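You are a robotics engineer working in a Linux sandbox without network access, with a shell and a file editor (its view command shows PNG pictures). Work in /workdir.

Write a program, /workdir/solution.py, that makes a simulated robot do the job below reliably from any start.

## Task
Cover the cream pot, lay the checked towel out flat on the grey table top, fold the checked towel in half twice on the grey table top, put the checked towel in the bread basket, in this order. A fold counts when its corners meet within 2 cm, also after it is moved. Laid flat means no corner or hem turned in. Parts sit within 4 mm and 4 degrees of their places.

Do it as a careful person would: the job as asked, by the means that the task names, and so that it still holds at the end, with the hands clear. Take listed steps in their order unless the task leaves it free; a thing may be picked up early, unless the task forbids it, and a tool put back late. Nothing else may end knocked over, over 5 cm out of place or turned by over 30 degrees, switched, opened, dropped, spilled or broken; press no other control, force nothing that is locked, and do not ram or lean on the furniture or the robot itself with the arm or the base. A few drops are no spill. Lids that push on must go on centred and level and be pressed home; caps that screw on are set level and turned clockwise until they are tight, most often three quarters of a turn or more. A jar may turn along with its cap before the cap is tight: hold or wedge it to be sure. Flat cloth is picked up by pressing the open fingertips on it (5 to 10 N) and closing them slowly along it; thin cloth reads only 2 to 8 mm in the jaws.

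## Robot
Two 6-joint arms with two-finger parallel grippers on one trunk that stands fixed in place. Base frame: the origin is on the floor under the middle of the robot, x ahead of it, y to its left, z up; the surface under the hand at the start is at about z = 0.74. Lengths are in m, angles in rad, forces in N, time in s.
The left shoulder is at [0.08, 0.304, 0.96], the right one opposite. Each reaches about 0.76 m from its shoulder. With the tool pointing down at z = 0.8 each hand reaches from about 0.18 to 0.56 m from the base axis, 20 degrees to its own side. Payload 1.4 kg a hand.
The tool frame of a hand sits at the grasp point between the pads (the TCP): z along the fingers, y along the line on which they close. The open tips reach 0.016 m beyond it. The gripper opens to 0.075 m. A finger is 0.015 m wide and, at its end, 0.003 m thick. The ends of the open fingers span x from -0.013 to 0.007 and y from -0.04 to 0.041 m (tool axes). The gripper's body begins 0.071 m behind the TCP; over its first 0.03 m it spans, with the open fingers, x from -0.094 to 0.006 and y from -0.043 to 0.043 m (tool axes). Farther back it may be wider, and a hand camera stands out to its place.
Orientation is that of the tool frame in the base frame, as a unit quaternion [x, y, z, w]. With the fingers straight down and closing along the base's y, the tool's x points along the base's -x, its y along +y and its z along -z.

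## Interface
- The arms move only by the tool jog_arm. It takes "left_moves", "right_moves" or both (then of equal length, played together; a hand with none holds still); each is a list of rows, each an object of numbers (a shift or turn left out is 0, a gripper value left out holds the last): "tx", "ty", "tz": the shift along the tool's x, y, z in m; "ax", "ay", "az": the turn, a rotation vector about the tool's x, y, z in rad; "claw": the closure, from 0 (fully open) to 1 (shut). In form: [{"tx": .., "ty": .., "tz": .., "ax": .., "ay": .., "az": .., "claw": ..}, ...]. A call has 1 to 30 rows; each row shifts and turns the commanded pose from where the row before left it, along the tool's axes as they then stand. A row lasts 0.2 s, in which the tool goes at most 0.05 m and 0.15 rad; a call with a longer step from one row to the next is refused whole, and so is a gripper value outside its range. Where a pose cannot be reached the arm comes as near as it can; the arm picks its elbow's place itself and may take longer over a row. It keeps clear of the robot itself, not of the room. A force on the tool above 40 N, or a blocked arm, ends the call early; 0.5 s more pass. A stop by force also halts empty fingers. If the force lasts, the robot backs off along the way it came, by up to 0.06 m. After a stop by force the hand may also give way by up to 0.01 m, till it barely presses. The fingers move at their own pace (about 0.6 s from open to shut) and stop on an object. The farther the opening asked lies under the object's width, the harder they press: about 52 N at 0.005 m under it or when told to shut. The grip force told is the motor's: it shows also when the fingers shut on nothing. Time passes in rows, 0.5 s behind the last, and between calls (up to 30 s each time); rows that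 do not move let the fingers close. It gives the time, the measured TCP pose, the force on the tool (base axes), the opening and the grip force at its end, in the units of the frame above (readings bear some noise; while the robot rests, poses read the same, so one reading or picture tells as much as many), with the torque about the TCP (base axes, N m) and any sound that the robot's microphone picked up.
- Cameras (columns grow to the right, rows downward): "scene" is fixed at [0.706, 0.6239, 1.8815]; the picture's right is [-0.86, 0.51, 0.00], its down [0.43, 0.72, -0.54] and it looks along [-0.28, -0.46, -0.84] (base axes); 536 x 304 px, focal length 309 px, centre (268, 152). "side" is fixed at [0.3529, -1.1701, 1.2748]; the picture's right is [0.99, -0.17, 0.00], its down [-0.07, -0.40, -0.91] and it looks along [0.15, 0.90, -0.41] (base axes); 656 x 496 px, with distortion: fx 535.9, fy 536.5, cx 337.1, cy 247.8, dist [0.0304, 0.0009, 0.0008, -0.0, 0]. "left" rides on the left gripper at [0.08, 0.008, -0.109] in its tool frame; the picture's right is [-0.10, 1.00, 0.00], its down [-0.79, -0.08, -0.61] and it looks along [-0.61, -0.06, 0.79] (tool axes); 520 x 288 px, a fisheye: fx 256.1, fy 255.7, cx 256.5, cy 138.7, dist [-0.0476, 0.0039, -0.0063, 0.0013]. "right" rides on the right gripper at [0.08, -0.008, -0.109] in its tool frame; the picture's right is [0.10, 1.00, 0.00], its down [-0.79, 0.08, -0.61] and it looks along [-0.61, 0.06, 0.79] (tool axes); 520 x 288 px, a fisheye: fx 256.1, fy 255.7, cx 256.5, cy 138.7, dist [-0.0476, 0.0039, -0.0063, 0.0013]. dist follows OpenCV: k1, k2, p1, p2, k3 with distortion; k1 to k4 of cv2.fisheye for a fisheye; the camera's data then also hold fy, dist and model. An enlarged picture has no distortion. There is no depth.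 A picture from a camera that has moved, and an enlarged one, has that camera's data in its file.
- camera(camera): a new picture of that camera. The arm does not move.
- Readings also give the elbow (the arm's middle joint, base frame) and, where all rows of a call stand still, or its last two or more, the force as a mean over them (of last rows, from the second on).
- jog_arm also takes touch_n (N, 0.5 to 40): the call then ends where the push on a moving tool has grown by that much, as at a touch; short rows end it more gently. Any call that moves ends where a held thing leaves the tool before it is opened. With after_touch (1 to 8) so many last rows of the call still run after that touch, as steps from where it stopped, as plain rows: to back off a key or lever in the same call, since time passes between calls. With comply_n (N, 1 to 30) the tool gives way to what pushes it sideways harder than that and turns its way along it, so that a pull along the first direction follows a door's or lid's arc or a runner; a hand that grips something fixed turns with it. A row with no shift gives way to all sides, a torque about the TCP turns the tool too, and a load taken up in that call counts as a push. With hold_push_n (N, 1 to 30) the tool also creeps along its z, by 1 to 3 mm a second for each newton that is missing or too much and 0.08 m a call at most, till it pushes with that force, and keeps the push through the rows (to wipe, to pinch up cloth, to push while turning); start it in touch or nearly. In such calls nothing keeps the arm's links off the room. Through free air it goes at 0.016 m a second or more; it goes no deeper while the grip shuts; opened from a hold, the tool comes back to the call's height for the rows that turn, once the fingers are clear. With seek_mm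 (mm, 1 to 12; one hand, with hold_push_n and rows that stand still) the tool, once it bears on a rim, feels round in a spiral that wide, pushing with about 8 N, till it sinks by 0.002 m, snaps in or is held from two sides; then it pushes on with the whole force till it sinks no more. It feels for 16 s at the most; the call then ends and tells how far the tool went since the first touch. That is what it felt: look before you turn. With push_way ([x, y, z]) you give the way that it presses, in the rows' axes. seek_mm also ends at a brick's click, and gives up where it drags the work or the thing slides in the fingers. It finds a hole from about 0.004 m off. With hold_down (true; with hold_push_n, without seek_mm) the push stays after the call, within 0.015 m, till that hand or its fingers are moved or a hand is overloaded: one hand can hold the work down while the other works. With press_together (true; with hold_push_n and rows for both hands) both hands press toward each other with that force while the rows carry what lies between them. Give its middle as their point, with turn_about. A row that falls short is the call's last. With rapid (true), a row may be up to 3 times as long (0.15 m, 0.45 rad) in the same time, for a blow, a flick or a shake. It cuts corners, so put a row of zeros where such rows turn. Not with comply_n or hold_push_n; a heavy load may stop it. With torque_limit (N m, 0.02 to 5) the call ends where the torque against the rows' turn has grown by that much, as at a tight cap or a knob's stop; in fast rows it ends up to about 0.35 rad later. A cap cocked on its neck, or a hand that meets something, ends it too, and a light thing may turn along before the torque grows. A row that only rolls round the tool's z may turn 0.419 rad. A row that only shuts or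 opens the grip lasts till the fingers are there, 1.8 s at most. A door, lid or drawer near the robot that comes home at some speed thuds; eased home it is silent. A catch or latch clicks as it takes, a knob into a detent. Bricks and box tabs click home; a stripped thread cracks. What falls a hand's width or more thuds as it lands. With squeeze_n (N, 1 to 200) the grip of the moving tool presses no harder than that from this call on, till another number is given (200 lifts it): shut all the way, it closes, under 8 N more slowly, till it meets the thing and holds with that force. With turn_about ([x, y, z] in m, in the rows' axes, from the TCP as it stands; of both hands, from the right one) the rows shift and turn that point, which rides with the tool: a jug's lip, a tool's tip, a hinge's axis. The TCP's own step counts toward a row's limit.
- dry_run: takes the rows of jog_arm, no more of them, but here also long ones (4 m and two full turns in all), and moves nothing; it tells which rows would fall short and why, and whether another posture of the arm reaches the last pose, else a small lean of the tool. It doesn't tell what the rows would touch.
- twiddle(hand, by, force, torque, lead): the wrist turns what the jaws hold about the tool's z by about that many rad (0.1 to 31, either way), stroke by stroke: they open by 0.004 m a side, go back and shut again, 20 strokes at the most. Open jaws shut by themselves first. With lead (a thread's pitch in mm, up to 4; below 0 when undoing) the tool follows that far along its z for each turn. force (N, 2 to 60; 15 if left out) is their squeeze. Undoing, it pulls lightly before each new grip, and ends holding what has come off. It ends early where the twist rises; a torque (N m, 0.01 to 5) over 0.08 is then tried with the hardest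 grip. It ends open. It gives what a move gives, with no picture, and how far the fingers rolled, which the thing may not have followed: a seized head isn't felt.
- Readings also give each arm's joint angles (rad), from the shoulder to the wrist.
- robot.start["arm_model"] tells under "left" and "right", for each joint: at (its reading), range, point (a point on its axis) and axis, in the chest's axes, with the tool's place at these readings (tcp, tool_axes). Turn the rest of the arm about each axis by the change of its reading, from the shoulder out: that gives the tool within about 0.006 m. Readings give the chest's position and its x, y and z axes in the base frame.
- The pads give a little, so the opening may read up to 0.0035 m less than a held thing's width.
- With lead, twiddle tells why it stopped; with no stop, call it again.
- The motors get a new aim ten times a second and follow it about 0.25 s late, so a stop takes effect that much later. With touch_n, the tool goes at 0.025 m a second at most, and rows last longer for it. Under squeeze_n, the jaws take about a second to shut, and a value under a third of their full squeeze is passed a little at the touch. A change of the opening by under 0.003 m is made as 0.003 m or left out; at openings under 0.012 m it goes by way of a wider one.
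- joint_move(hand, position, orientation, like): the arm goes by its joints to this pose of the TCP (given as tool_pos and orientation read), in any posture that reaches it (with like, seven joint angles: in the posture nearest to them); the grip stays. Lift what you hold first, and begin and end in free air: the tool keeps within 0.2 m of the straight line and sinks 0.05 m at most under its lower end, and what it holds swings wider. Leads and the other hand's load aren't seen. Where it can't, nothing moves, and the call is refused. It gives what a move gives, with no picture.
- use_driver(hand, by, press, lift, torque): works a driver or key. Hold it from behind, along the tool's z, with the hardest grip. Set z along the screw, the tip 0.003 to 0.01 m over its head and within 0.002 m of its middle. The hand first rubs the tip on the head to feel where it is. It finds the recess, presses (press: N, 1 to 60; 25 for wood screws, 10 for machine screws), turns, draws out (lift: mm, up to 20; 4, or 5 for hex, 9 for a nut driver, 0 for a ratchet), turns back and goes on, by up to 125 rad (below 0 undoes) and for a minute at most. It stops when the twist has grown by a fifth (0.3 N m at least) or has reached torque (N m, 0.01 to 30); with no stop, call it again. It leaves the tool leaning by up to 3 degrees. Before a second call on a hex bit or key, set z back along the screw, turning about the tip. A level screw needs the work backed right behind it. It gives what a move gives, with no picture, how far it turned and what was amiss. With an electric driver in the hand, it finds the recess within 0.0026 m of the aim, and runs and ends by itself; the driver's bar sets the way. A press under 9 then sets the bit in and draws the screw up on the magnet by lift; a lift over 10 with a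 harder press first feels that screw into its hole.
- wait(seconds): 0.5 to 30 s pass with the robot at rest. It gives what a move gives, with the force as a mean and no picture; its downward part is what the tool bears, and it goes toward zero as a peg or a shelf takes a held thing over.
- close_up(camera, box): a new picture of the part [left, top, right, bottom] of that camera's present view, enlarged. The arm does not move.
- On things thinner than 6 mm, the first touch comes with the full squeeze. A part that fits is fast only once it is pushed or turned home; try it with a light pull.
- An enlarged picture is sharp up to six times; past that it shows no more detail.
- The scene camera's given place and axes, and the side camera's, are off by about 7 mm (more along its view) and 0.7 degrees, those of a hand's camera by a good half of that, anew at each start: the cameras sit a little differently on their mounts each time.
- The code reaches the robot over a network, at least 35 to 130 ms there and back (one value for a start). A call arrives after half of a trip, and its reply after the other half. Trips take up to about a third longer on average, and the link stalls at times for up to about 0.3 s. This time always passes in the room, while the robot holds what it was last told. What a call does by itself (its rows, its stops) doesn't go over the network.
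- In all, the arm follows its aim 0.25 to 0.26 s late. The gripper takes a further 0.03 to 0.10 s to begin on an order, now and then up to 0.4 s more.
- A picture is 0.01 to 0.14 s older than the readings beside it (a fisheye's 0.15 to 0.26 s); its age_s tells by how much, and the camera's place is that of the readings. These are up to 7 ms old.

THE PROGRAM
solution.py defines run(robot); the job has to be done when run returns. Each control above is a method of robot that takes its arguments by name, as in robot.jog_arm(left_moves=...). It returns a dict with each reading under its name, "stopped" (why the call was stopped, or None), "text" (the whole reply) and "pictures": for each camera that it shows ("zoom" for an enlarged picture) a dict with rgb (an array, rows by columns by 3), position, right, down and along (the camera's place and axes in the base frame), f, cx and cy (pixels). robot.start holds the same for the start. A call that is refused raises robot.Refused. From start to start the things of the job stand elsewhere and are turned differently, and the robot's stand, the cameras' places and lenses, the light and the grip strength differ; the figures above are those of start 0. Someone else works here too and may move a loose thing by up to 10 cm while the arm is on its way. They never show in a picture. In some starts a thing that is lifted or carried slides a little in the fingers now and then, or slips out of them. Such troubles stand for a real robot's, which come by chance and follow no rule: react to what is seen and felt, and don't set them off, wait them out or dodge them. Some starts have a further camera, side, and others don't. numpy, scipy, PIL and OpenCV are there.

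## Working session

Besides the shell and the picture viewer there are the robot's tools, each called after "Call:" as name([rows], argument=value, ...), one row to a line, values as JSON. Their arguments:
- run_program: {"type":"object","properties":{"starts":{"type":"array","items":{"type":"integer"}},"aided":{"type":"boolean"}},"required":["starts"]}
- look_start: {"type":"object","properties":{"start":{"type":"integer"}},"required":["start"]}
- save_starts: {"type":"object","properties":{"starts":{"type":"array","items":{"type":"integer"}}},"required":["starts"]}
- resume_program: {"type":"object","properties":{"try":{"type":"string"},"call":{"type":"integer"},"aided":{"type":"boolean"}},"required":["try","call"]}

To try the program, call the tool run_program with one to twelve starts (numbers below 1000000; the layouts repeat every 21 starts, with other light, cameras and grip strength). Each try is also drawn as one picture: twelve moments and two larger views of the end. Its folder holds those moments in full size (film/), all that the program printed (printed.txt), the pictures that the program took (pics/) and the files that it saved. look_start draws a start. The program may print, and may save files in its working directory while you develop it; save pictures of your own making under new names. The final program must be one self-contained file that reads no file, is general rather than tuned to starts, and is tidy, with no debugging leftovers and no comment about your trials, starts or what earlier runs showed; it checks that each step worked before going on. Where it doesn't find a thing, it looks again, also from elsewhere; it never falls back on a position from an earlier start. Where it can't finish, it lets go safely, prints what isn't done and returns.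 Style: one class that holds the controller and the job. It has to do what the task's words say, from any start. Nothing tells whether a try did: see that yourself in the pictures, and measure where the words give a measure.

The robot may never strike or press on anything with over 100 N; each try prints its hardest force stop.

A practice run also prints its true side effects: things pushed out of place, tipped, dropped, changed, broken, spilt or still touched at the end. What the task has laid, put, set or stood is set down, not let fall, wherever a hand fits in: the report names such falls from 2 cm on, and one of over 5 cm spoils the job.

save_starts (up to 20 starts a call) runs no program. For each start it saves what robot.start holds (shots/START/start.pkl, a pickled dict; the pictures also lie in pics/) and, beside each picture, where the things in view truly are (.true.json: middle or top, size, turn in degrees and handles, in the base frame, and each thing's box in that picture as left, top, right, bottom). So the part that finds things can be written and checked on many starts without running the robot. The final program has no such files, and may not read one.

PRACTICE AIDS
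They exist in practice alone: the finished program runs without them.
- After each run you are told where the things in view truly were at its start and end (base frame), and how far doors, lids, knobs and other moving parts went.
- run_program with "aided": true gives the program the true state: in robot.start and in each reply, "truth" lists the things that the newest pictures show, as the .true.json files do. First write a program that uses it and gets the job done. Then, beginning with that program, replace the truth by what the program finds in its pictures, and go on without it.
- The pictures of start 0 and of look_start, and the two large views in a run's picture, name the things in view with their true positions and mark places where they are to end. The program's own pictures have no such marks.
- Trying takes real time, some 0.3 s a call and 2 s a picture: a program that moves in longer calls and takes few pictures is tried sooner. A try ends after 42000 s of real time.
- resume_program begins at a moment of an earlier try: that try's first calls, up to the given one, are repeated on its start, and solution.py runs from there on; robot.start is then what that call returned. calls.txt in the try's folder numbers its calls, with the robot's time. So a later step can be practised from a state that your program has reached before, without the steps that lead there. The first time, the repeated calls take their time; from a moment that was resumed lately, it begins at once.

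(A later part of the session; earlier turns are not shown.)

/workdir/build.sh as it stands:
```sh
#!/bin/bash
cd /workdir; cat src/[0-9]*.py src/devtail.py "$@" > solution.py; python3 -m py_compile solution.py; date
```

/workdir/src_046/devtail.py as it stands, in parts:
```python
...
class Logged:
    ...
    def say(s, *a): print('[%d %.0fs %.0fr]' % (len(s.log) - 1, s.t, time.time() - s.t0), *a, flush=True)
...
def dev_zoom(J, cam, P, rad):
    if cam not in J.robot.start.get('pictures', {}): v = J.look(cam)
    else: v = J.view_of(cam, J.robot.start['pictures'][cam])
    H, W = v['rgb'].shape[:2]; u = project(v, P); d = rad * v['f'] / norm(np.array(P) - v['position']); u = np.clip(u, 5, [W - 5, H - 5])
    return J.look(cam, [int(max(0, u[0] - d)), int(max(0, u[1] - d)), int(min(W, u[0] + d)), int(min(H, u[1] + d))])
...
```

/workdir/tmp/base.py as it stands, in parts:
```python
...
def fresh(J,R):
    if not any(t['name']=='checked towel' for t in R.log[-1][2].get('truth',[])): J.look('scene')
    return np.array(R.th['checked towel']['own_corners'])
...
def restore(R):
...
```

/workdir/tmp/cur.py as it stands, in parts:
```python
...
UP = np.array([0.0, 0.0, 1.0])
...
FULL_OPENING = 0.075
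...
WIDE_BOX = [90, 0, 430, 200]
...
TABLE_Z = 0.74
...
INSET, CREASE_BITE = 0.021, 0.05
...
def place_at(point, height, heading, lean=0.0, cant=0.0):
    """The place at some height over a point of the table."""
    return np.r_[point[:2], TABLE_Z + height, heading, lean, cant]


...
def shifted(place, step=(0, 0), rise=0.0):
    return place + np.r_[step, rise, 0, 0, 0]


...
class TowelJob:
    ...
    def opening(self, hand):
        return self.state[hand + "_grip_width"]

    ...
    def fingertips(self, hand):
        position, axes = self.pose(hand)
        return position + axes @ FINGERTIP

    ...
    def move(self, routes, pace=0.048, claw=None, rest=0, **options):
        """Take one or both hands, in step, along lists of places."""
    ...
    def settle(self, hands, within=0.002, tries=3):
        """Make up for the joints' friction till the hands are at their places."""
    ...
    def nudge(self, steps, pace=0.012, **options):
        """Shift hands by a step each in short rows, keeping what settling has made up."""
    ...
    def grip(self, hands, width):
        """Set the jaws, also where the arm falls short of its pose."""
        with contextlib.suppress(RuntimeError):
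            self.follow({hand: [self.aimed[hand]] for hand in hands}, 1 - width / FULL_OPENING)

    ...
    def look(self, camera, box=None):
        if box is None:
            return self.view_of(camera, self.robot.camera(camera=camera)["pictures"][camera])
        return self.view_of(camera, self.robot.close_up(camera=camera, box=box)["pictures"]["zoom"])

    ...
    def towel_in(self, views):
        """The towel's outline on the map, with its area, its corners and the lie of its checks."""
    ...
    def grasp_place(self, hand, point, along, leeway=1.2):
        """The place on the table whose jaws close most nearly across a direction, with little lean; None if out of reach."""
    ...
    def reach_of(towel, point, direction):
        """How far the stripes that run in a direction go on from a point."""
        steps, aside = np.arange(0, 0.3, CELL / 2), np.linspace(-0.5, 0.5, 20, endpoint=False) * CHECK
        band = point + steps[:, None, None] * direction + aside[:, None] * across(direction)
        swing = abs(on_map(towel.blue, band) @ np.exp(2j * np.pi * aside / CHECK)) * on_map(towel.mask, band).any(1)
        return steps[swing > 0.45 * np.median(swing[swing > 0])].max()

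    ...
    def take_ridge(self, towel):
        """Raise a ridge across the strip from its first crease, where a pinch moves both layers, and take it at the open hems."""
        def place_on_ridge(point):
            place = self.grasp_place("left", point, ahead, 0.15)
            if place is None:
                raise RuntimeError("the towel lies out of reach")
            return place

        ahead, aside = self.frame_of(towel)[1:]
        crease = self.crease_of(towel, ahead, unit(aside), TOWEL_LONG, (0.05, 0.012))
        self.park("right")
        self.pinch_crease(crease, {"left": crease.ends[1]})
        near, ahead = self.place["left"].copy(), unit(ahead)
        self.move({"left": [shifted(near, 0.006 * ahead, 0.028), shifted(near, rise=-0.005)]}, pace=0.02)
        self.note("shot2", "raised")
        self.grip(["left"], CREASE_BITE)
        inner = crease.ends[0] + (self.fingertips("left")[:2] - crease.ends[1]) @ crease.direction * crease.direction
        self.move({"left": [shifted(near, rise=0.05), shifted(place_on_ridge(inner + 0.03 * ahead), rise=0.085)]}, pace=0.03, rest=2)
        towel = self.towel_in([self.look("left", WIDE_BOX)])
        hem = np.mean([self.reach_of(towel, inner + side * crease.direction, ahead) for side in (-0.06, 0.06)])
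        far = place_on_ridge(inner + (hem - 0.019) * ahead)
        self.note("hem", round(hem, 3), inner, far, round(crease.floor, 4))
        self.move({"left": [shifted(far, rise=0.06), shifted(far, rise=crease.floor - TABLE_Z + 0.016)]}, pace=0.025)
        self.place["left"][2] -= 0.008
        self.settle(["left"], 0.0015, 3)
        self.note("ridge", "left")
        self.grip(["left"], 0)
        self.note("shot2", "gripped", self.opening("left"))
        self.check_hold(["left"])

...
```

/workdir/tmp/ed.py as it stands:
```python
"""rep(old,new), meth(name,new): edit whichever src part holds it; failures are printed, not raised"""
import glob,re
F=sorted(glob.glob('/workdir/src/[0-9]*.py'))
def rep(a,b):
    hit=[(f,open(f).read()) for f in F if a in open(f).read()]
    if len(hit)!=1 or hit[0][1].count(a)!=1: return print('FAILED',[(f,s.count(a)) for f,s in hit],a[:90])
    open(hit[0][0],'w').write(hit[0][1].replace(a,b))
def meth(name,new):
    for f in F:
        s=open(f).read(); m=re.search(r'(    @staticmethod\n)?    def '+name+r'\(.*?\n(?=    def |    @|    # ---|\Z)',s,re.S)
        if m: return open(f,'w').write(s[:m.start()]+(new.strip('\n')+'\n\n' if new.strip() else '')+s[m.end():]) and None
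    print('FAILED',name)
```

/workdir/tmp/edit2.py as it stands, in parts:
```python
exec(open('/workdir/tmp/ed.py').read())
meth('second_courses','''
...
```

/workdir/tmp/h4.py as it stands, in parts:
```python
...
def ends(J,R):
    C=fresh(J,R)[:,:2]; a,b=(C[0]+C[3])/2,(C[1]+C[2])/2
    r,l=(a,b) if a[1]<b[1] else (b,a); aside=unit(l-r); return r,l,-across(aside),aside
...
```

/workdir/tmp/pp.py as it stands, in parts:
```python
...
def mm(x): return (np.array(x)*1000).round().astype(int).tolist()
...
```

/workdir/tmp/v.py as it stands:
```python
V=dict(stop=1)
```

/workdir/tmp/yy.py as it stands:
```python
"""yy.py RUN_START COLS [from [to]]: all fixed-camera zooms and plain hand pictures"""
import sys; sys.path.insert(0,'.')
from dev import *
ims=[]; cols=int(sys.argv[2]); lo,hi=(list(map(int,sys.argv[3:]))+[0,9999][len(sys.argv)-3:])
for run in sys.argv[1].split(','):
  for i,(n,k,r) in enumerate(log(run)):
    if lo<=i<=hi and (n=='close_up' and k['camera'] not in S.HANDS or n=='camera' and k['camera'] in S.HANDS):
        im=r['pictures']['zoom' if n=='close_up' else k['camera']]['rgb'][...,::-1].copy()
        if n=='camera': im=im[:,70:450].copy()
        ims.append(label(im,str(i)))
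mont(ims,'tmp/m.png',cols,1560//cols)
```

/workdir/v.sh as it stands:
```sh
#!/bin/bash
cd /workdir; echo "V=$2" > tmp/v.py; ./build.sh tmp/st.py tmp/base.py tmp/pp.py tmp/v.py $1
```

```bash
cd /workdir; cat runs/048_start106/out.txt; OMP_NUM_THREADS=1 python3 tmp/yy.py 048_start106 4 24 70
```

```text
[2 335s 4r] restored 042_start106
[8 341s 26r] aim [2, 3, 2, 2, 3, 3, 2]
[13 350s 56r] misses {'left': np.float64(-3.9)}
[20 356s 83r] misses {'left': np.float64(1.1)}
[25 366s 247r] pinched {'left': 0.0045}
[26 366s 249r] RIDGE [0.0045] [array([0.315, 0.003, 0.751])]
[26 366s 249r]  towel [[0.451, -0.226, 0.741], [0.453, 0.231, 0.741], [0.456, 0.234, 0.746], [0.453, -0.221, 0.742]] 0.48 0.766
[27 368s 268r] shot2 raised
[29 368s 272r]   gaps [[-2, -4, -1], [-2, -3, -5], [0, -444, 0], [0, 443, 4]] [array([ 0.323, -0.006,  0.777])]
[32 372s 292r] hem 0.04 [ 0.43  -0.004] [ 0.45  -0.004  0.74  -0.005  0.1    0.   ] 0.7407
[37 376s 323r] RIDGE [0.0501] [array([ 0.451, -0.004,  0.747])]
[37 376s 323r]  towel [[0.448, -0.222, 0.741], [0.448, 0.222, 0.741], [0.449, 0.225, 0.746], [0.45, -0.218, 0.742]] 0.47 0.776
[38 382s 377r] shot2 gripped 0.0039
[40 382s 380r]   gaps [[-9, -13, 0], [-17, 11, -3], [-8, -435, 0], [16, 411, 3]] [array([ 0.449, -0.004,  0.748])]
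[42 385s 425r] shot2 lifted
[44 385s 429r]   gaps [[10, 6, -18], [-11, -25, -27], [1, -1, 2], [20, 32, 7]] [array([ 0.451, -0.004,  1.019])]
[45 390s 492r] shot2 hangs
[47 390s 495r]   gaps [[11, 10, -16], [-13, -20, -29], [0, -2, 1], [24, 32, 12]] [array([0.36 , 0.432, 1.015])]
[49 397s 616r] shot2 down
[51 397s 619r]   gaps [[6, 17, 2], [-13, 12, -1], [1, -1, -2], [18, 6, 5]] [array([0.506, 0.078, 0.762])]
[52 398s 634r] setting left
[52 398s 634r] left [0.508 0.073 0.762]
[60 407s 688r] FOLDED 0.266 [16.4 10.7] GAP [[6, 18, 2], [-14, 12, -1], [1, -1, -2], [19, 7, 5]] OUT [[370, 75, 749], [530, 49, 741], [567, 277, 746], [389, 292, 741]]
[61 407s 691r] end
```

View /workdir/tmp/m.png

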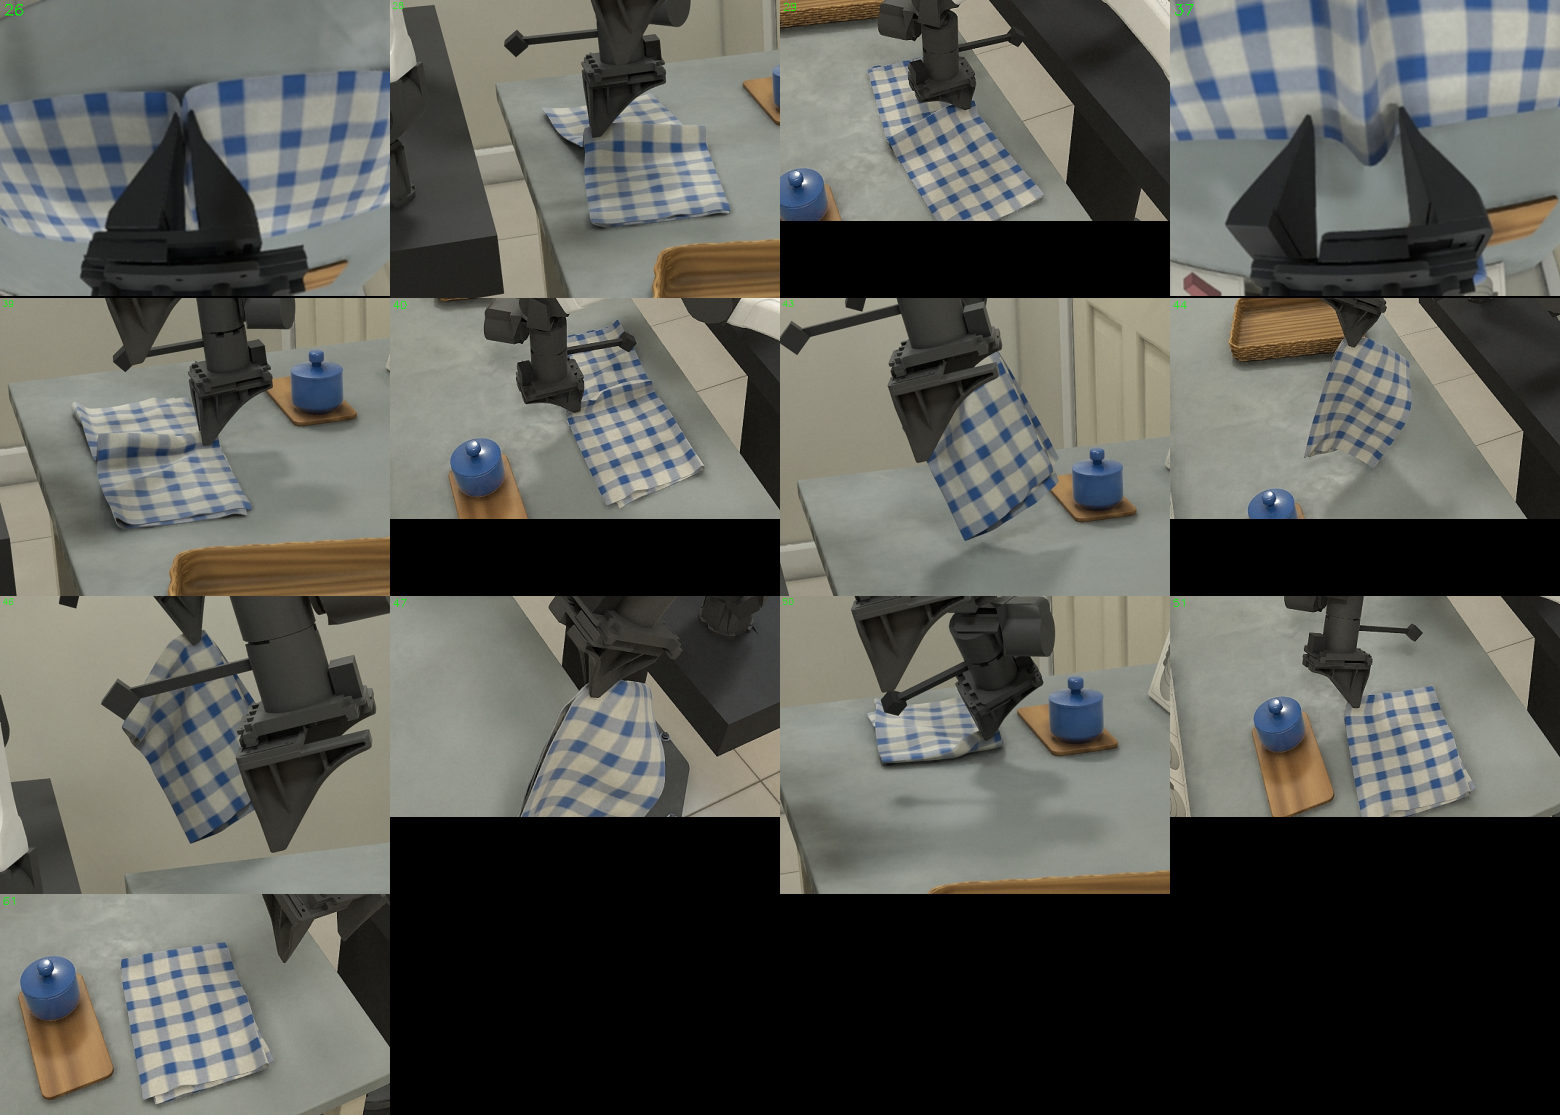

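```bash
cd /workdir; cat > tmp/ed6.py <<'E'
exec(open('/workdir/tmp/ed.py').read())
rep('[shifted(near, 0.006 * ahead, 0.028), shifted(near, rise=-0.005)]','[shifted(near, 0.006 * ahead, 0.036), shifted(near, rise=0.003)]')
rep('''        self.grip(["left"], CREASE_BITE)
        inner = crease.ends[0] + (self.fingertips("left")[:2] - crease.ends[1]) @ crease.direction * crease.direction
''','''        self.grip(["left"], 0.06)
        inner = crease.ends[0]
''')
rep('(hem - 0.019) * ahead','(hem - 0.026) * ahead')
rep('''crease.floor - TABLE_Z + 0.016)]}, pace=0.025)
        self.place["left"][2] -= 0.008
''','''crease.floor - TABLE_Z + 0.013)]}, pace=0.025)
''')
E
python3 tmp/ed6.py; ./v.sh tmp/g4.py "dict(stop=1)"
```

```text
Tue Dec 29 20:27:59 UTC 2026
```

Call:
resume_program(try="034_start106", call=223, aided=true)

```text
start 106: the program ran to its end; ended at 403 s after 61 calls; force stops 0; side effects: none; picture: runs/049_start106/film.png
truly, at the start (base frame, m): sour cream lid middle [0.595, 0.196, 0.767], turned -108.0 degrees; checked towel middle [0.429, 0.197, 0.764], its own corners [[0.343, 0.136, 0.75], [0.361, 0.273, 0.742], [0.41, 0.223, 0.783], [0.452, 0.095, 0.771]], 20% lying open; grey table top top [0.585, -0.225, 0.74], turned -90.0 degrees; basket top [0.451, -0.518, 0.745], turned -104.0 degrees; sour cream pot middle [0.634, 0.08, 0.775], turned -90.0 degrees; serving board middle [0.635, 0.13, 0.744], turned -90.0 degrees
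truly, at the end (base frame, m): sour cream lid middle [0.634, 0.078, 0.814], turned -118.0 degrees; checked towel middle [0.47, 0.17, 0.744], its own corners [[0.548, 0.288, 0.745], [0.539, 0.291, 0.744], [0.557, 0.274, 0.748], [0.559, 0.269, 0.742]], 26% lying open; grey table top top [0.585, -0.225, 0.74], turned -90.0 degrees; basket top [0.451, -0.518, 0.745], turned -104.0 degrees; sour cream pot middle [0.635, 0.08, 0.775], turned -90.0 degrees; serving board middle [0.635, 0.13, 0.744], turned -90.0 degrees
```

```bash
cd /workdir; cat runs/049_start106/out.txt; OMP_NUM_THREADS=1 python3 tmp/yy.py 049_start106 4 24 70
```

```text
[2 335s 4r] restored 042_start106
[8 341s 26r] aim [3, 3, 2, 2, 3, 3, 2]
[13 350s 66r] misses {'left': np.float64(-4.6)}
[20 356s 99r] misses {'left': np.float64(1.7)}
[25 366s 278r] pinched {'left': 0.0045}
[26 366s 281r] RIDGE [0.0045] [array([0.315, 0.002, 0.75 ])]
[26 366s 281r]  towel [[0.452, -0.226, 0.741], [0.453, 0.231, 0.741], [0.455, 0.234, 0.746], [0.454, -0.221, 0.742]] 0.48 0.766
[27 368s 307r] shot2 raised
[29 368s 312r]   gaps [[-2, -4, -1], [-2, -3, -5], [1, -437, 0], [-1, 436, 4]] [array([ 0.323, -0.005,  0.785])]
[32 371s 340r] hem 0.034 [0.431 0.001] [ 0.439  0.001  0.74  -0.005  0.05   0.   ] 0.7406
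[37 376s 359r] RIDGE [0.0597] [array([0.439, 0.001, 0.752])]
[37 376s 359r]  towel [[0.447, -0.219, 0.741], [0.446, 0.218, 0.741], [0.448, 0.221, 0.746], [0.449, -0.215, 0.742]] 0.46 0.777
[38 377s 370r] shot2 gripped 0.003
[40 377s 373r]   gaps [[-10, -17, -1], [-12, 12, -3], [2, -431, 0], [0, 402, 2]] [array([0.44 , 0.   , 0.755])]
[42 380s 414r] shot2 lifted
[44 380s 417r]   gaps [[-3, 16, -24], [-17, -19, -29], [7, -2, 5], [7, 37, 0]] [array([0.44 , 0.002, 1.009])]
[45 385s 480r] shot2 hangs
[47 385s 484r]   gaps [[-4, 3, -23], [-8, -29, -30], [6, 4, 6], [-2, 28, 1]] [array([0.36 , 0.432, 1.015])]
[49 392s 611r] shot2 down
[51 392s 615r]   gaps [[-10, 19, 3], [-18, 17, -4], [10, -3, 1], [-2, 5, 6]] [array([0.505, 0.076, 0.77 ])]
[52 393s 633r] setting left
[52 393s 633r] left [0.51  0.07  0.766]
[60 402s 690r] FOLDED 0.269 [14.2 14.4] GAP [[-11, 19, 3], [-18, 17, -4], [9, -3, 1], [-2, 5, 6]] OUT [[382, 55, 748], [544, 41, 755], [548, 288, 745], [392, 287, 749]]
[61 402s 692r] end
```

View /workdir/tmp/m.png

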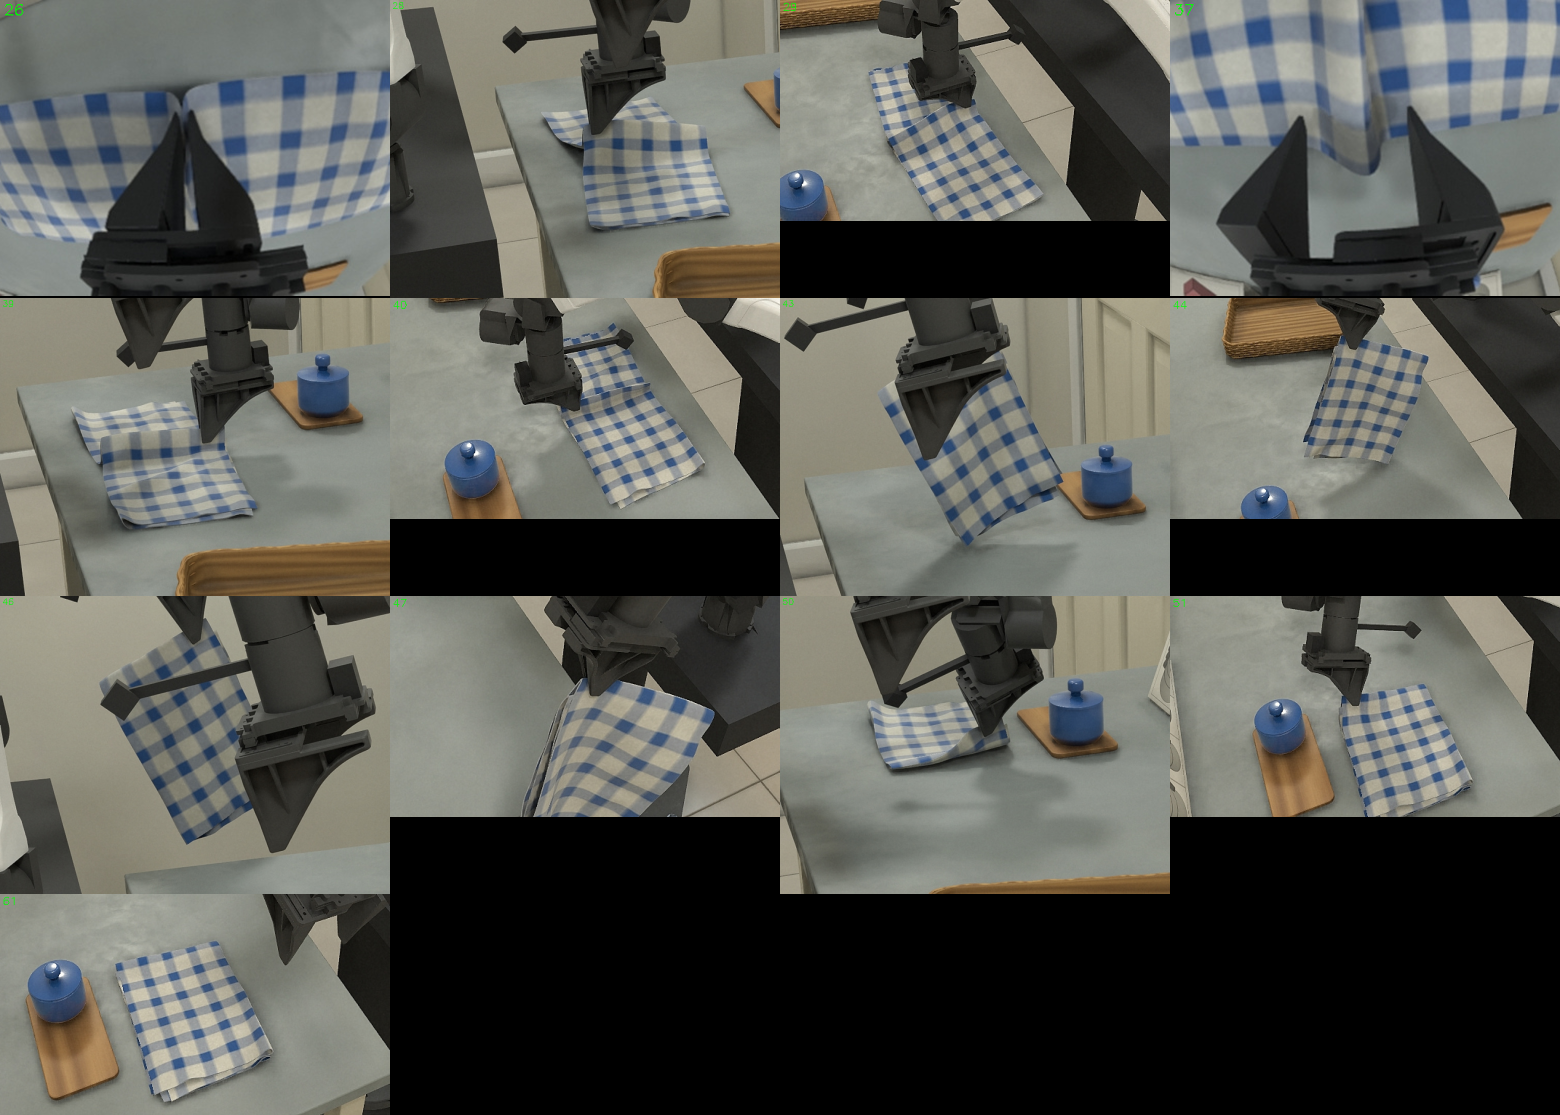

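```bash
cd /workdir; OMP_NUM_THREADS=1 python3 tmp/state.py 034_start106 034_start118 034_start119 034_start107 049_start106; grep -n "" runs/049_start106/calls.txt | sed -n 245,253p | cut -c1-160; cat > tmp/h5.py <<'E'
def pairs(C): return [mm(C[a]-C[b]) for a,b in ((0,3),(1,2),(0,1),(2,3))]
def shot(J,R,tag,P,rad=.12,cams=('side',)):
    for cam in cams: dev_zoom(J,cam,P,rad)
    C=fresh(J,R); R.say(tag,pairs(C),'top',R.th['checked towel']['top_z'],J.fingertips('left'),round(J.opening('left'),4))
def experiment(R):
    J,s=restore(R); J.note=lambda *a:None; h='left'; P=np.array([.4,0,.77])
    near=place_at([.319,.001],0,-.005); ahead=np.array([1.,0]); J.place[h]=shifted(near,rise=.02)
    J.move({h:[shifted(near,.006*ahead,V['lift']),shifted(near,V.get('dx',0)*ahead,V['rel'])]},pace=.02); shot(J,R,'raised',P)
    J.grip([h],.06); inner=np.array([.431,.001])
    J.move({h:[shifted(near,rise=V['rel']+.06),shifted(J.grasp_place(h,inner+.03*ahead,ahead,.15),rise=V['rel']+.06)]},pace=.03,rest=2); shot(J,R,'free',P,cams=('side','scene'))
    t=J.towel_in([J.look(h,WIDE_BOX)]); hem=np.mean([J.reach_of(t,inner+[0,s],ahead) for s in (-.07,.07)])
    far=J.grasp_place(h,inner+(hem-V.get('inset',.024))*ahead,ahead,.15); R.say(hem,far)
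    J.move({h:[shifted(far,rise=V['z']+.04),shifted(far,rise=V['z'])]},pace=.025); J.settle([h],.0015,3); J.look(h); shot(J,R,'over',P)
    J.grip([h],0); shot(J,R,'gripped',P)
    J.move({h:[place_at(far,.27,far[3],far[4]+.48)]},pace=.03,rest=2); shot(J,R,'hang',P+[0,0,.1],.2,('scene',))
E
./v.sh tmp/h5.py "dict(lift=.095,rel=.065,z=.034)"
```

```text
245:245 358.2 s jog_arm
246:246 359.2 s jog_arm
247:247 365.1 s jog_arm
248:248 366.3 s jog_arm
249:249 366.3 s camera
250:250 367.7 s jog_arm
251:251 367.7 s close_up
252:252 367.8 s close_up
253:253 369.0 s jog_arm
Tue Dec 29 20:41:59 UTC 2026
```

Call:
resume_program(try="049_start106", call=248, aided=true)

```text
start 106: the program ran to its end; ended at 382 s after 19 calls; force stops 0; side effects: none; picture: runs/050_start106/film.png
truly, at the start (base frame, m): sour cream lid middle [0.595, 0.196, 0.767], turned -108.0 degrees; checked towel middle [0.429, 0.197, 0.764], its own corners [[0.343, 0.136, 0.75], [0.361, 0.273, 0.742], [0.41, 0.223, 0.783], [0.452, 0.095, 0.771]], 20% lying open; grey table top top [0.585, -0.225, 0.74], turned -90.0 degrees; basket top [0.451, -0.518, 0.745], turned -104.0 degrees; sour cream pot middle [0.634, 0.08, 0.775], turned -90.0 degrees; serving board middle [0.635, 0.13, 0.744], turned -90.0 degrees
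truly, at the end (base frame, m): sour cream lid middle [0.634, 0.078, 0.814], turned -118.0 degrees; checked towel middle [0.372, -0.002, 0.745], its own corners [[0.44, -0.196, 0.741], [0.443, 0.195, 0.741], [0.444, 0.198, 0.746], [0.442, -0.192, 0.742]], 41% lying open; grey table top top [0.585, -0.225, 0.74], turned -90.0 degrees; basket top [0.451, -0.518, 0.745], turned -104.0 degrees; sour cream pot middle [0.635, 0.08, 0.775], turned -90.0 degrees; bread basket middle [0.451, -0.518, 0.762], turned -104.0 degrees; serving board middle [0.635, 0.13, 0.744], turned -90.0 degrees
```

```bash
cd /workdir; cat runs/050_start106/out.txt; OMP_NUM_THREADS=1 python3 tmp/yy.py 050_start106 4
```

```text
[2 367s 8r] restored 049_start106
[4 369s 26r] raised [[-3, -4, -1], [-1, -3, -5], [-3, -391, 0], [1, 390, 4]] top 0.834 [ 0.324 -0.003  0.817] 0.0045
[8 373s 44r] free [[-2, -4, -1], [-1, -3, -5], [-3, -391, 0], [2, 390, 4]] top 0.77 [ 0.46  -0.003  0.872] 0.0597
[9 373s 45r] 0.022 [ 0.429  0.001  0.74  -0.     0.     0.   ]
[15 378s 56r] over [[-2, -4, -1], [-1, -3, -5], [-3, -391, 0], [2, 390, 4]] top 0.77 [0.428 0.002 0.772] 0.0597
[17 379s 59r] gripped [[-2, -4, -1], [-1, -3, -5], [-3, -391, 0], [2, 390, 4]] top 0.77 [0.43  0.    0.771] 0.0
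[19 382s 65r] hang [[-2, -4, -1], [-1, -3, -5], [-3, -391, 0], [2, 390, 4]] top 0.77 [0.431 0.    0.995] 0.0
[19 382s 65r] end
```

View /workdir/tmp/m.png

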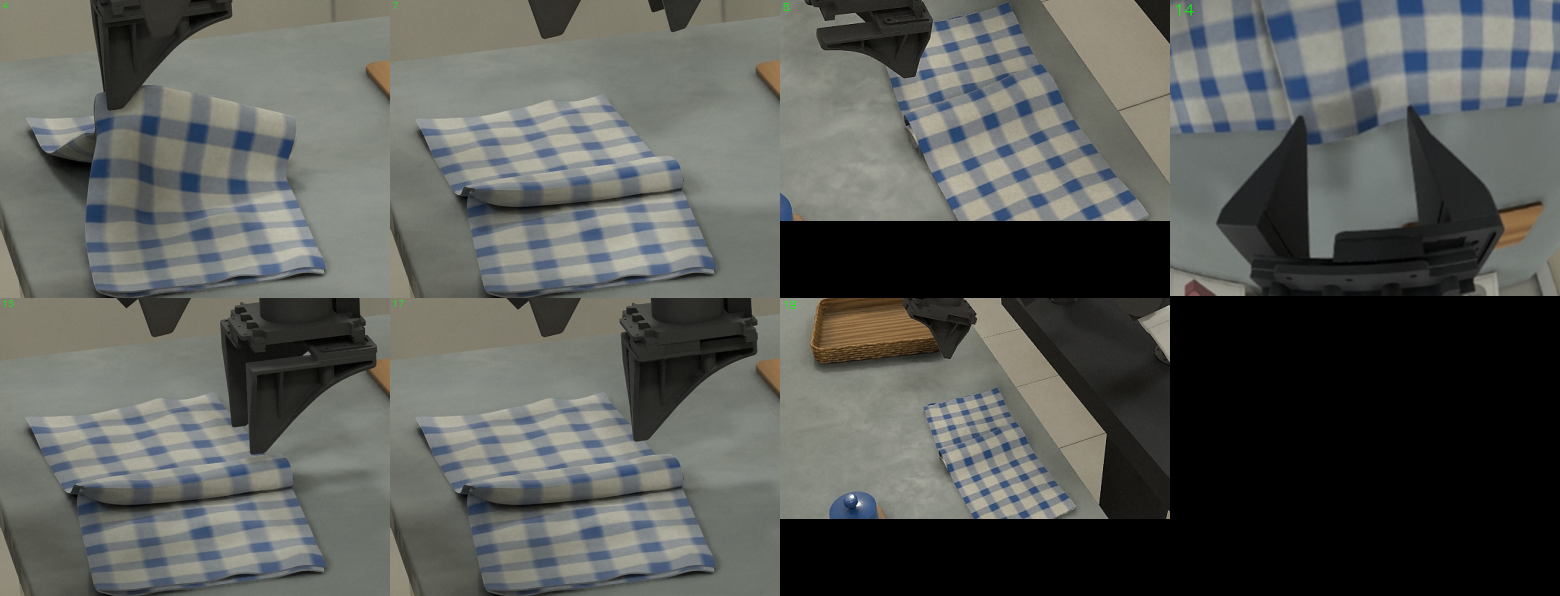

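```bash
cd /workdir; ./v.sh tmp/h5.py "dict(lift=.072,rel=.038,z=.023)"
```

```text
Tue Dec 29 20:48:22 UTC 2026
```

Call:
resume_program(try="049_start106", call=248, aided=true)

```text
start 106: the program ran to its end; ended at 381 s after 19 calls; force stops 0; side effects: br towel is still touched; picture: runs/051_start106/film.png
truly, at the start (base frame, m): sour cream lid middle [0.595, 0.196, 0.767], turned -108.0 degrees; checked towel middle [0.429, 0.197, 0.764], its own corners [[0.343, 0.136, 0.75], [0.361, 0.273, 0.742], [0.41, 0.223, 0.783], [0.452, 0.095, 0.771]], 20% lying open; grey table top top [0.585, -0.225, 0.74], turned -90.0 degrees; basket top [0.451, -0.518, 0.745], turned -104.0 degrees; sour cream pot middle [0.634, 0.08, 0.775], turned -90.0 degrees; serving board middle [0.635, 0.13, 0.744], turned -90.0 degrees
truly, at the end (base frame, m): sour cream lid middle [0.634, 0.078, 0.814], turned -118.0 degrees; checked towel middle [0.44, 0.004, 0.826], its own corners [[0.458, -0.186, 0.741], [0.452, 0.205, 0.742], [0.54, 0.003, 0.789], [0.534, 0.001, 0.803]], 21% lying open; grey table top top [0.585, -0.225, 0.74], turned -90.0 degrees; basket top [0.451, -0.518, 0.745], turned -104.0 degrees; sour cream pot middle [0.635, 0.08, 0.775], turned -90.0 degrees; bread basket middle [0.451, -0.518, 0.762], turned -104.0 degrees; serving board middle [0.635, 0.13, 0.744], turned -90.0 degrees; steamer leaflet middle [0.864, 0.01, 0.883], turned -90.0 degrees
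```

```bash
cd /workdir; cat runs/051_start106/out.txt; OMP_NUM_THREADS=1 python3 tmp/yy.py 051_start106 4
```

```text
[2 367s 8r] restored 049_start106
[4 369s 23r] raised [[-3, -5, -1], [-1, -3, -5], [-1, -428, 0], [-1, 426, 4]] top 0.811 [ 0.325 -0.006  0.794] 0.0045
[8 372s 36r] free [[-3, -5, -1], [-1, -3, -5], [-1, -428, 0], [-1, 426, 4]] top 0.779 [ 0.461 -0.005  0.84 ] 0.0597
[9 372s 37r] 0.033 [0.44  0.001 0.74  0.    0.05  0.   ]
[15 377s 49r] over [[-3, -5, -1], [-1, -3, -5], [-1, -428, 0], [-1, 426, 4]] top 0.779 [0.438 0.003 0.761] 0.0597
[17 378s 56r] gripped [[-6, -9, -1], [-1, -3, -5], [0, -427, 0], [-5, 421, 4]] top 0.777 [0.439 0.002 0.761] 0.0099
[19 381s 82r] hang [[-76, -187, -62], [-88, 201, -47], [6, -391, -1], [6, 3, -14]] top 1.013 [0.443 0.002 0.991] 0.0099
[19 381s 82r] end
```

View /workdir/tmp/m.png

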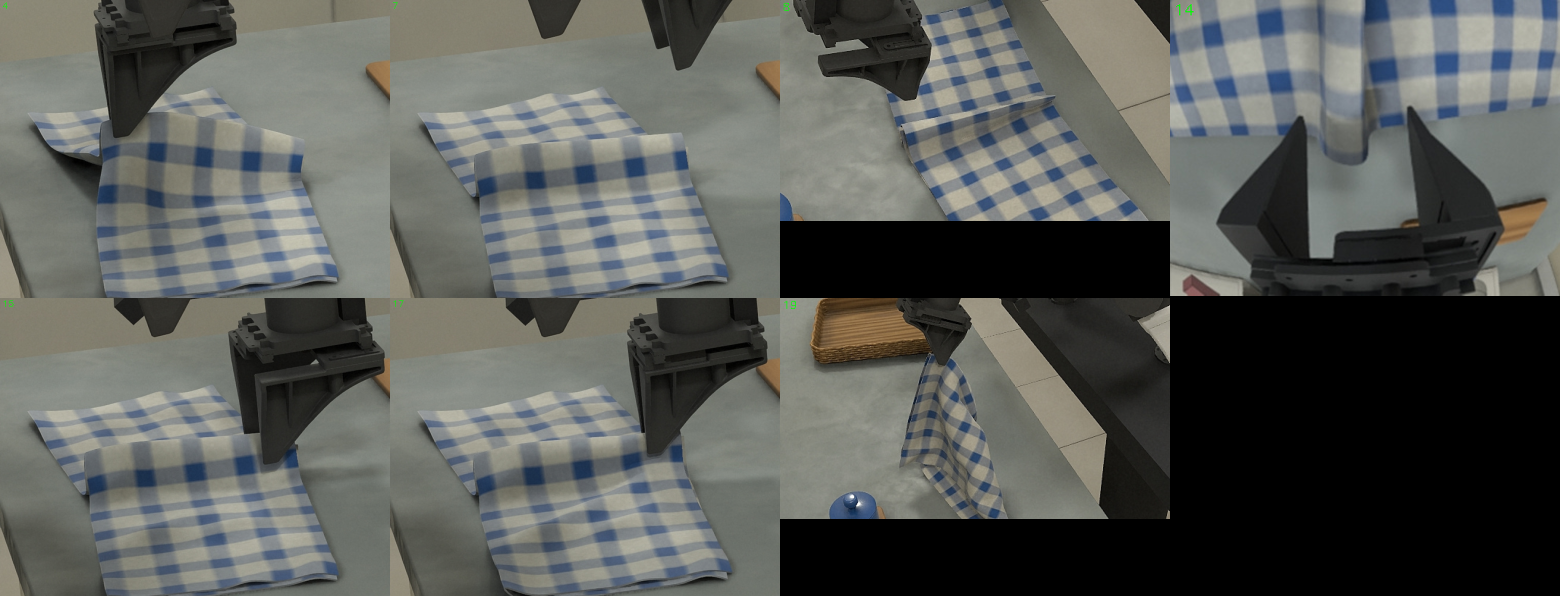

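```bash
cd /workdir; python3 - <<'E'
s=open('/workdir/tmp/h5.py').read()
s=s.replace("J.move({h:[shifted(far,rise=V['z']+.04),shifted(far,rise=V['z'])]},pace=.025); J.settle([h],.0015,3); J.look(h); shot(J,R,'over',P)",
"J.move({h:[shifted(far,rise=.045)]},pace=.025,claw=1-V['w']/FULL_OPENING); J.settle([h],.0015,3); J.look(h); J.nudge({h:(V['z']-.045)*UP}); R.say(J.fingertips(h)); J.settle([h],.003,1); J.look(h); shot(J,R,'over',P)")
open('/workdir/tmp/h5.py','w').write(s)
E
./v.sh tmp/h5.py "dict(lift=.062,rel=.028,z=.007,w=.03)"
```

```text
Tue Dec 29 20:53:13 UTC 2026
```

Call:
resume_program(try="049_start106", call=248, aided=true)

```text
start 106: the program ran to its end; ended at 388 s after 22 calls; force stops 0; side effects: br towel is still touched; picture: runs/052_start106/film.png
truly, at the start (base frame, m): sour cream lid middle [0.595, 0.196, 0.767], turned -108.0 degrees; checked towel middle [0.429, 0.197, 0.764], its own corners [[0.343, 0.136, 0.75], [0.361, 0.273, 0.742], [0.41, 0.223, 0.783], [0.452, 0.095, 0.771]], 20% lying open; grey table top top [0.585, -0.225, 0.74], turned -90.0 degrees; basket top [0.451, -0.518, 0.745], turned -104.0 degrees; sour cream pot middle [0.634, 0.08, 0.775], turned -90.0 degrees; serving board middle [0.635, 0.13, 0.744], turned -90.0 degrees
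truly, at the end (base frame, m): sour cream lid middle [0.634, 0.078, 0.814], turned -118.0 degrees; checked towel middle [0.436, 0.007, 0.876], its own corners [[0.537, 0.029, 0.792], [0.539, 0.032, 0.792], [0.547, 0.062, 0.821], [0.536, 0.026, 0.812]], 7% lying open; grey table top top [0.585, -0.225, 0.74], turned -90.0 degrees; basket top [0.451, -0.518, 0.745], turned -104.0 degrees; sour cream pot middle [0.635, 0.08, 0.775], turned -90.0 degrees; bread basket middle [0.451, -0.518, 0.762], turned -104.0 degrees; serving board middle [0.635, 0.13, 0.744], turned -90.0 degrees
```

```bash
cd /workdir; cat runs/052_start106/out.txt; OMP_NUM_THREADS=1 python3 tmp/yy.py 052_start106 4
```

```text
[2 367s 12r] restored 049_start106
[4 369s 34r] raised [[-2, -4, -1], [-1, -3, -5], [-1, -439, 0], [0, 438, 4]] top 0.802 [ 0.326 -0.006  0.785] 0.0045
[8 372s 59r] free [[-2, -4, -1], [-1, -3, -5], [-1, -439, 0], [0, 438, 4]] top 0.779 [ 0.46  -0.004  0.83 ] 0.0597
[9 372s 61r] 0.037000000000000005 [0.444 0.001 0.74  0.    0.05  0.   ]
[15 378s 86r] [ 0.447 -0.002  0.757]
[18 379s 103r] over [[-2, -4, -1], [-1, -3, -5], [-1, -439, 0], [0, 438, 4]] top 0.778 [0.443 0.002 0.745] 0.0297
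[20 385s 165r] gripped [[-9, -15, 0], [-13, 8, -3], [-2, -436, 0], [6, 413, 3]] top 0.781 [0.442 0.002 0.744] 0.0039
[22 388s 194r] hang [[2, 3, -20], [-7, -30, -29], [-2, -3, 0], [11, 36, 9]] top 1.026 [0.443 0.001 0.993] 0.0039
[22 388s 194r] end
```

View /workdir/tmp/m.png

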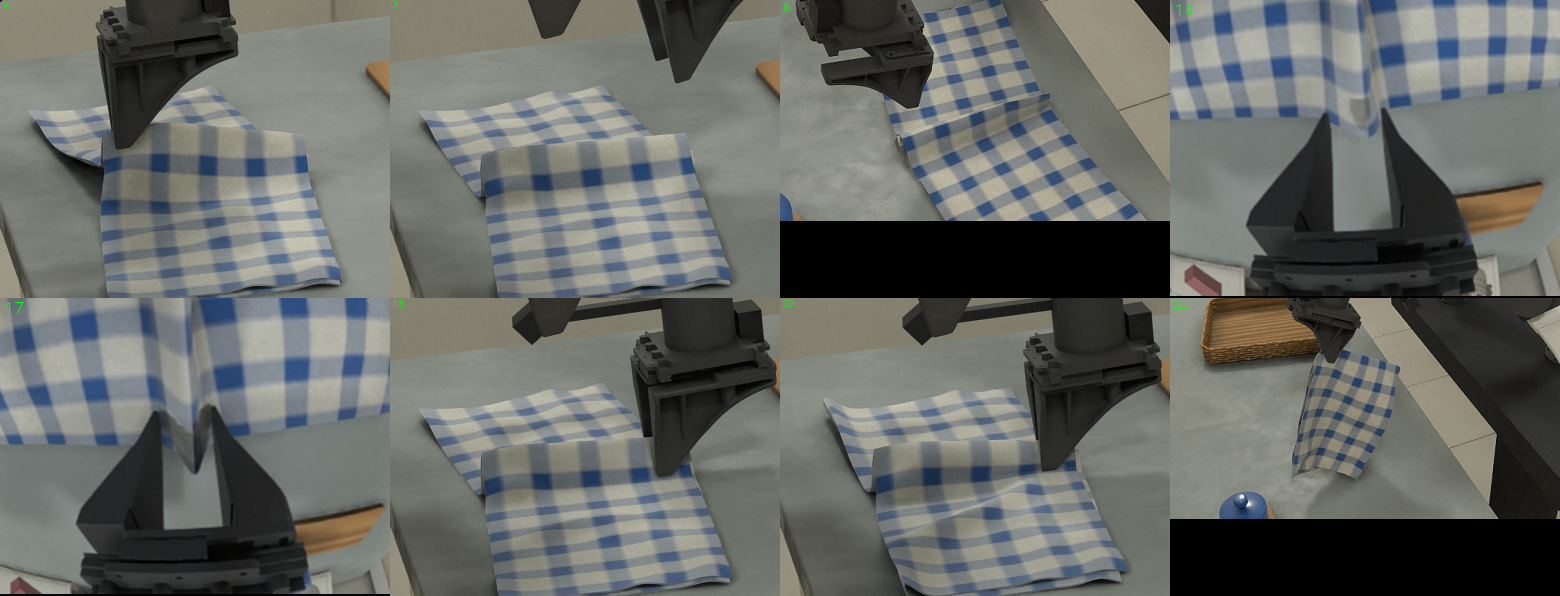

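```bash
cd /workdir; ./v.sh tmp/h5.py "dict(lift=.038,rel=.014,z=.007,w=.038)"
```

```text
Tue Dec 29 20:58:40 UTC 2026
```

Call:
resume_program(try="049_start106", call=248, aided=true)

```text
start 106: the program ran to its end; ended at 383 s after 22 calls; force stops 0; side effects: br towel is still touched; picture: runs/053_start106/film.png
truly, at the start (base frame, m): sour cream lid middle [0.595, 0.196, 0.767], turned -108.0 degrees; checked towel middle [0.429, 0.197, 0.764], its own corners [[0.343, 0.136, 0.75], [0.361, 0.273, 0.742], [0.41, 0.223, 0.783], [0.452, 0.095, 0.771]], 20% lying open; grey table top top [0.585, -0.225, 0.74], turned -90.0 degrees; basket top [0.451, -0.518, 0.745], turned -104.0 degrees; sour cream pot middle [0.634, 0.08, 0.775], turned -90.0 degrees; serving board middle [0.635, 0.13, 0.744], turned -90.0 degrees
truly, at the end (base frame, m): sour cream lid middle [0.634, 0.078, 0.814], turned -118.0 degrees; checked towel middle [0.443, 0.002, 0.87], its own corners [[0.553, -0.028, 0.794], [0.55, -0.017, 0.792], [0.564, 0.002, 0.801], [0.474, -0.071, 0.793]], 8% lying open; grey table top top [0.585, -0.225, 0.74], turned -90.0 degrees; basket top [0.451, -0.518, 0.745], turned -104.0 degrees; sour cream pot middle [0.635, 0.08, 0.775], turned -90.0 degrees; bread basket middle [0.451, -0.518, 0.762], turned -104.0 degrees; serving board middle [0.635, 0.13, 0.744], turned -90.0 degrees; steamer leaflet middle [0.864, 0.01, 0.883], turned -90.0 degrees
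```

```bash
cd /workdir; cat runs/053_start106/out.txt; OMP_NUM_THREADS=1 python3 tmp/yy.py 053_start106 4
```

```text
[2 367s 13r] restored 049_start106
[4 368s 28r] raised [[-3, -4, -1], [-2, -3, -5], [1, -455, 0], [-2, 454, 4]] top 0.787 [ 0.326 -0.006  0.77 ] 0.0045
[8 372s 48r] free [[-3, -4, -1], [-2, -3, -5], [1, -455, 0], [-2, 454, 4]] top 0.774 [ 0.461 -0.003  0.817] 0.0597
[9 372s 49r] 0.040999999999999995 [0.448 0.001 0.74  0.    0.1   0.   ]
[15 378s 68r] [ 0.45  -0.001  0.753]
[18 379s 82r] over [[-3, -4, -1], [-2, -3, -5], [1, -455, 0], [-2, 454, 4]] top 0.774 [0.447 0.001 0.747] 0.0378
[20 380s 101r] gripped [[-2, -4, -1], [-2, -2, -4], [5, -442, 0], [-5, 440, 3]] top 0.778 [0.446 0.001 0.745] 0.0036
[22 383s 157r] hang [[76, 42, 1], [-14, -18, -9], [2, -13, 2], [88, 73, 8]] top 1.017 [0.448 0.001 0.993] 0.0033
[22 383s 157r] end
```

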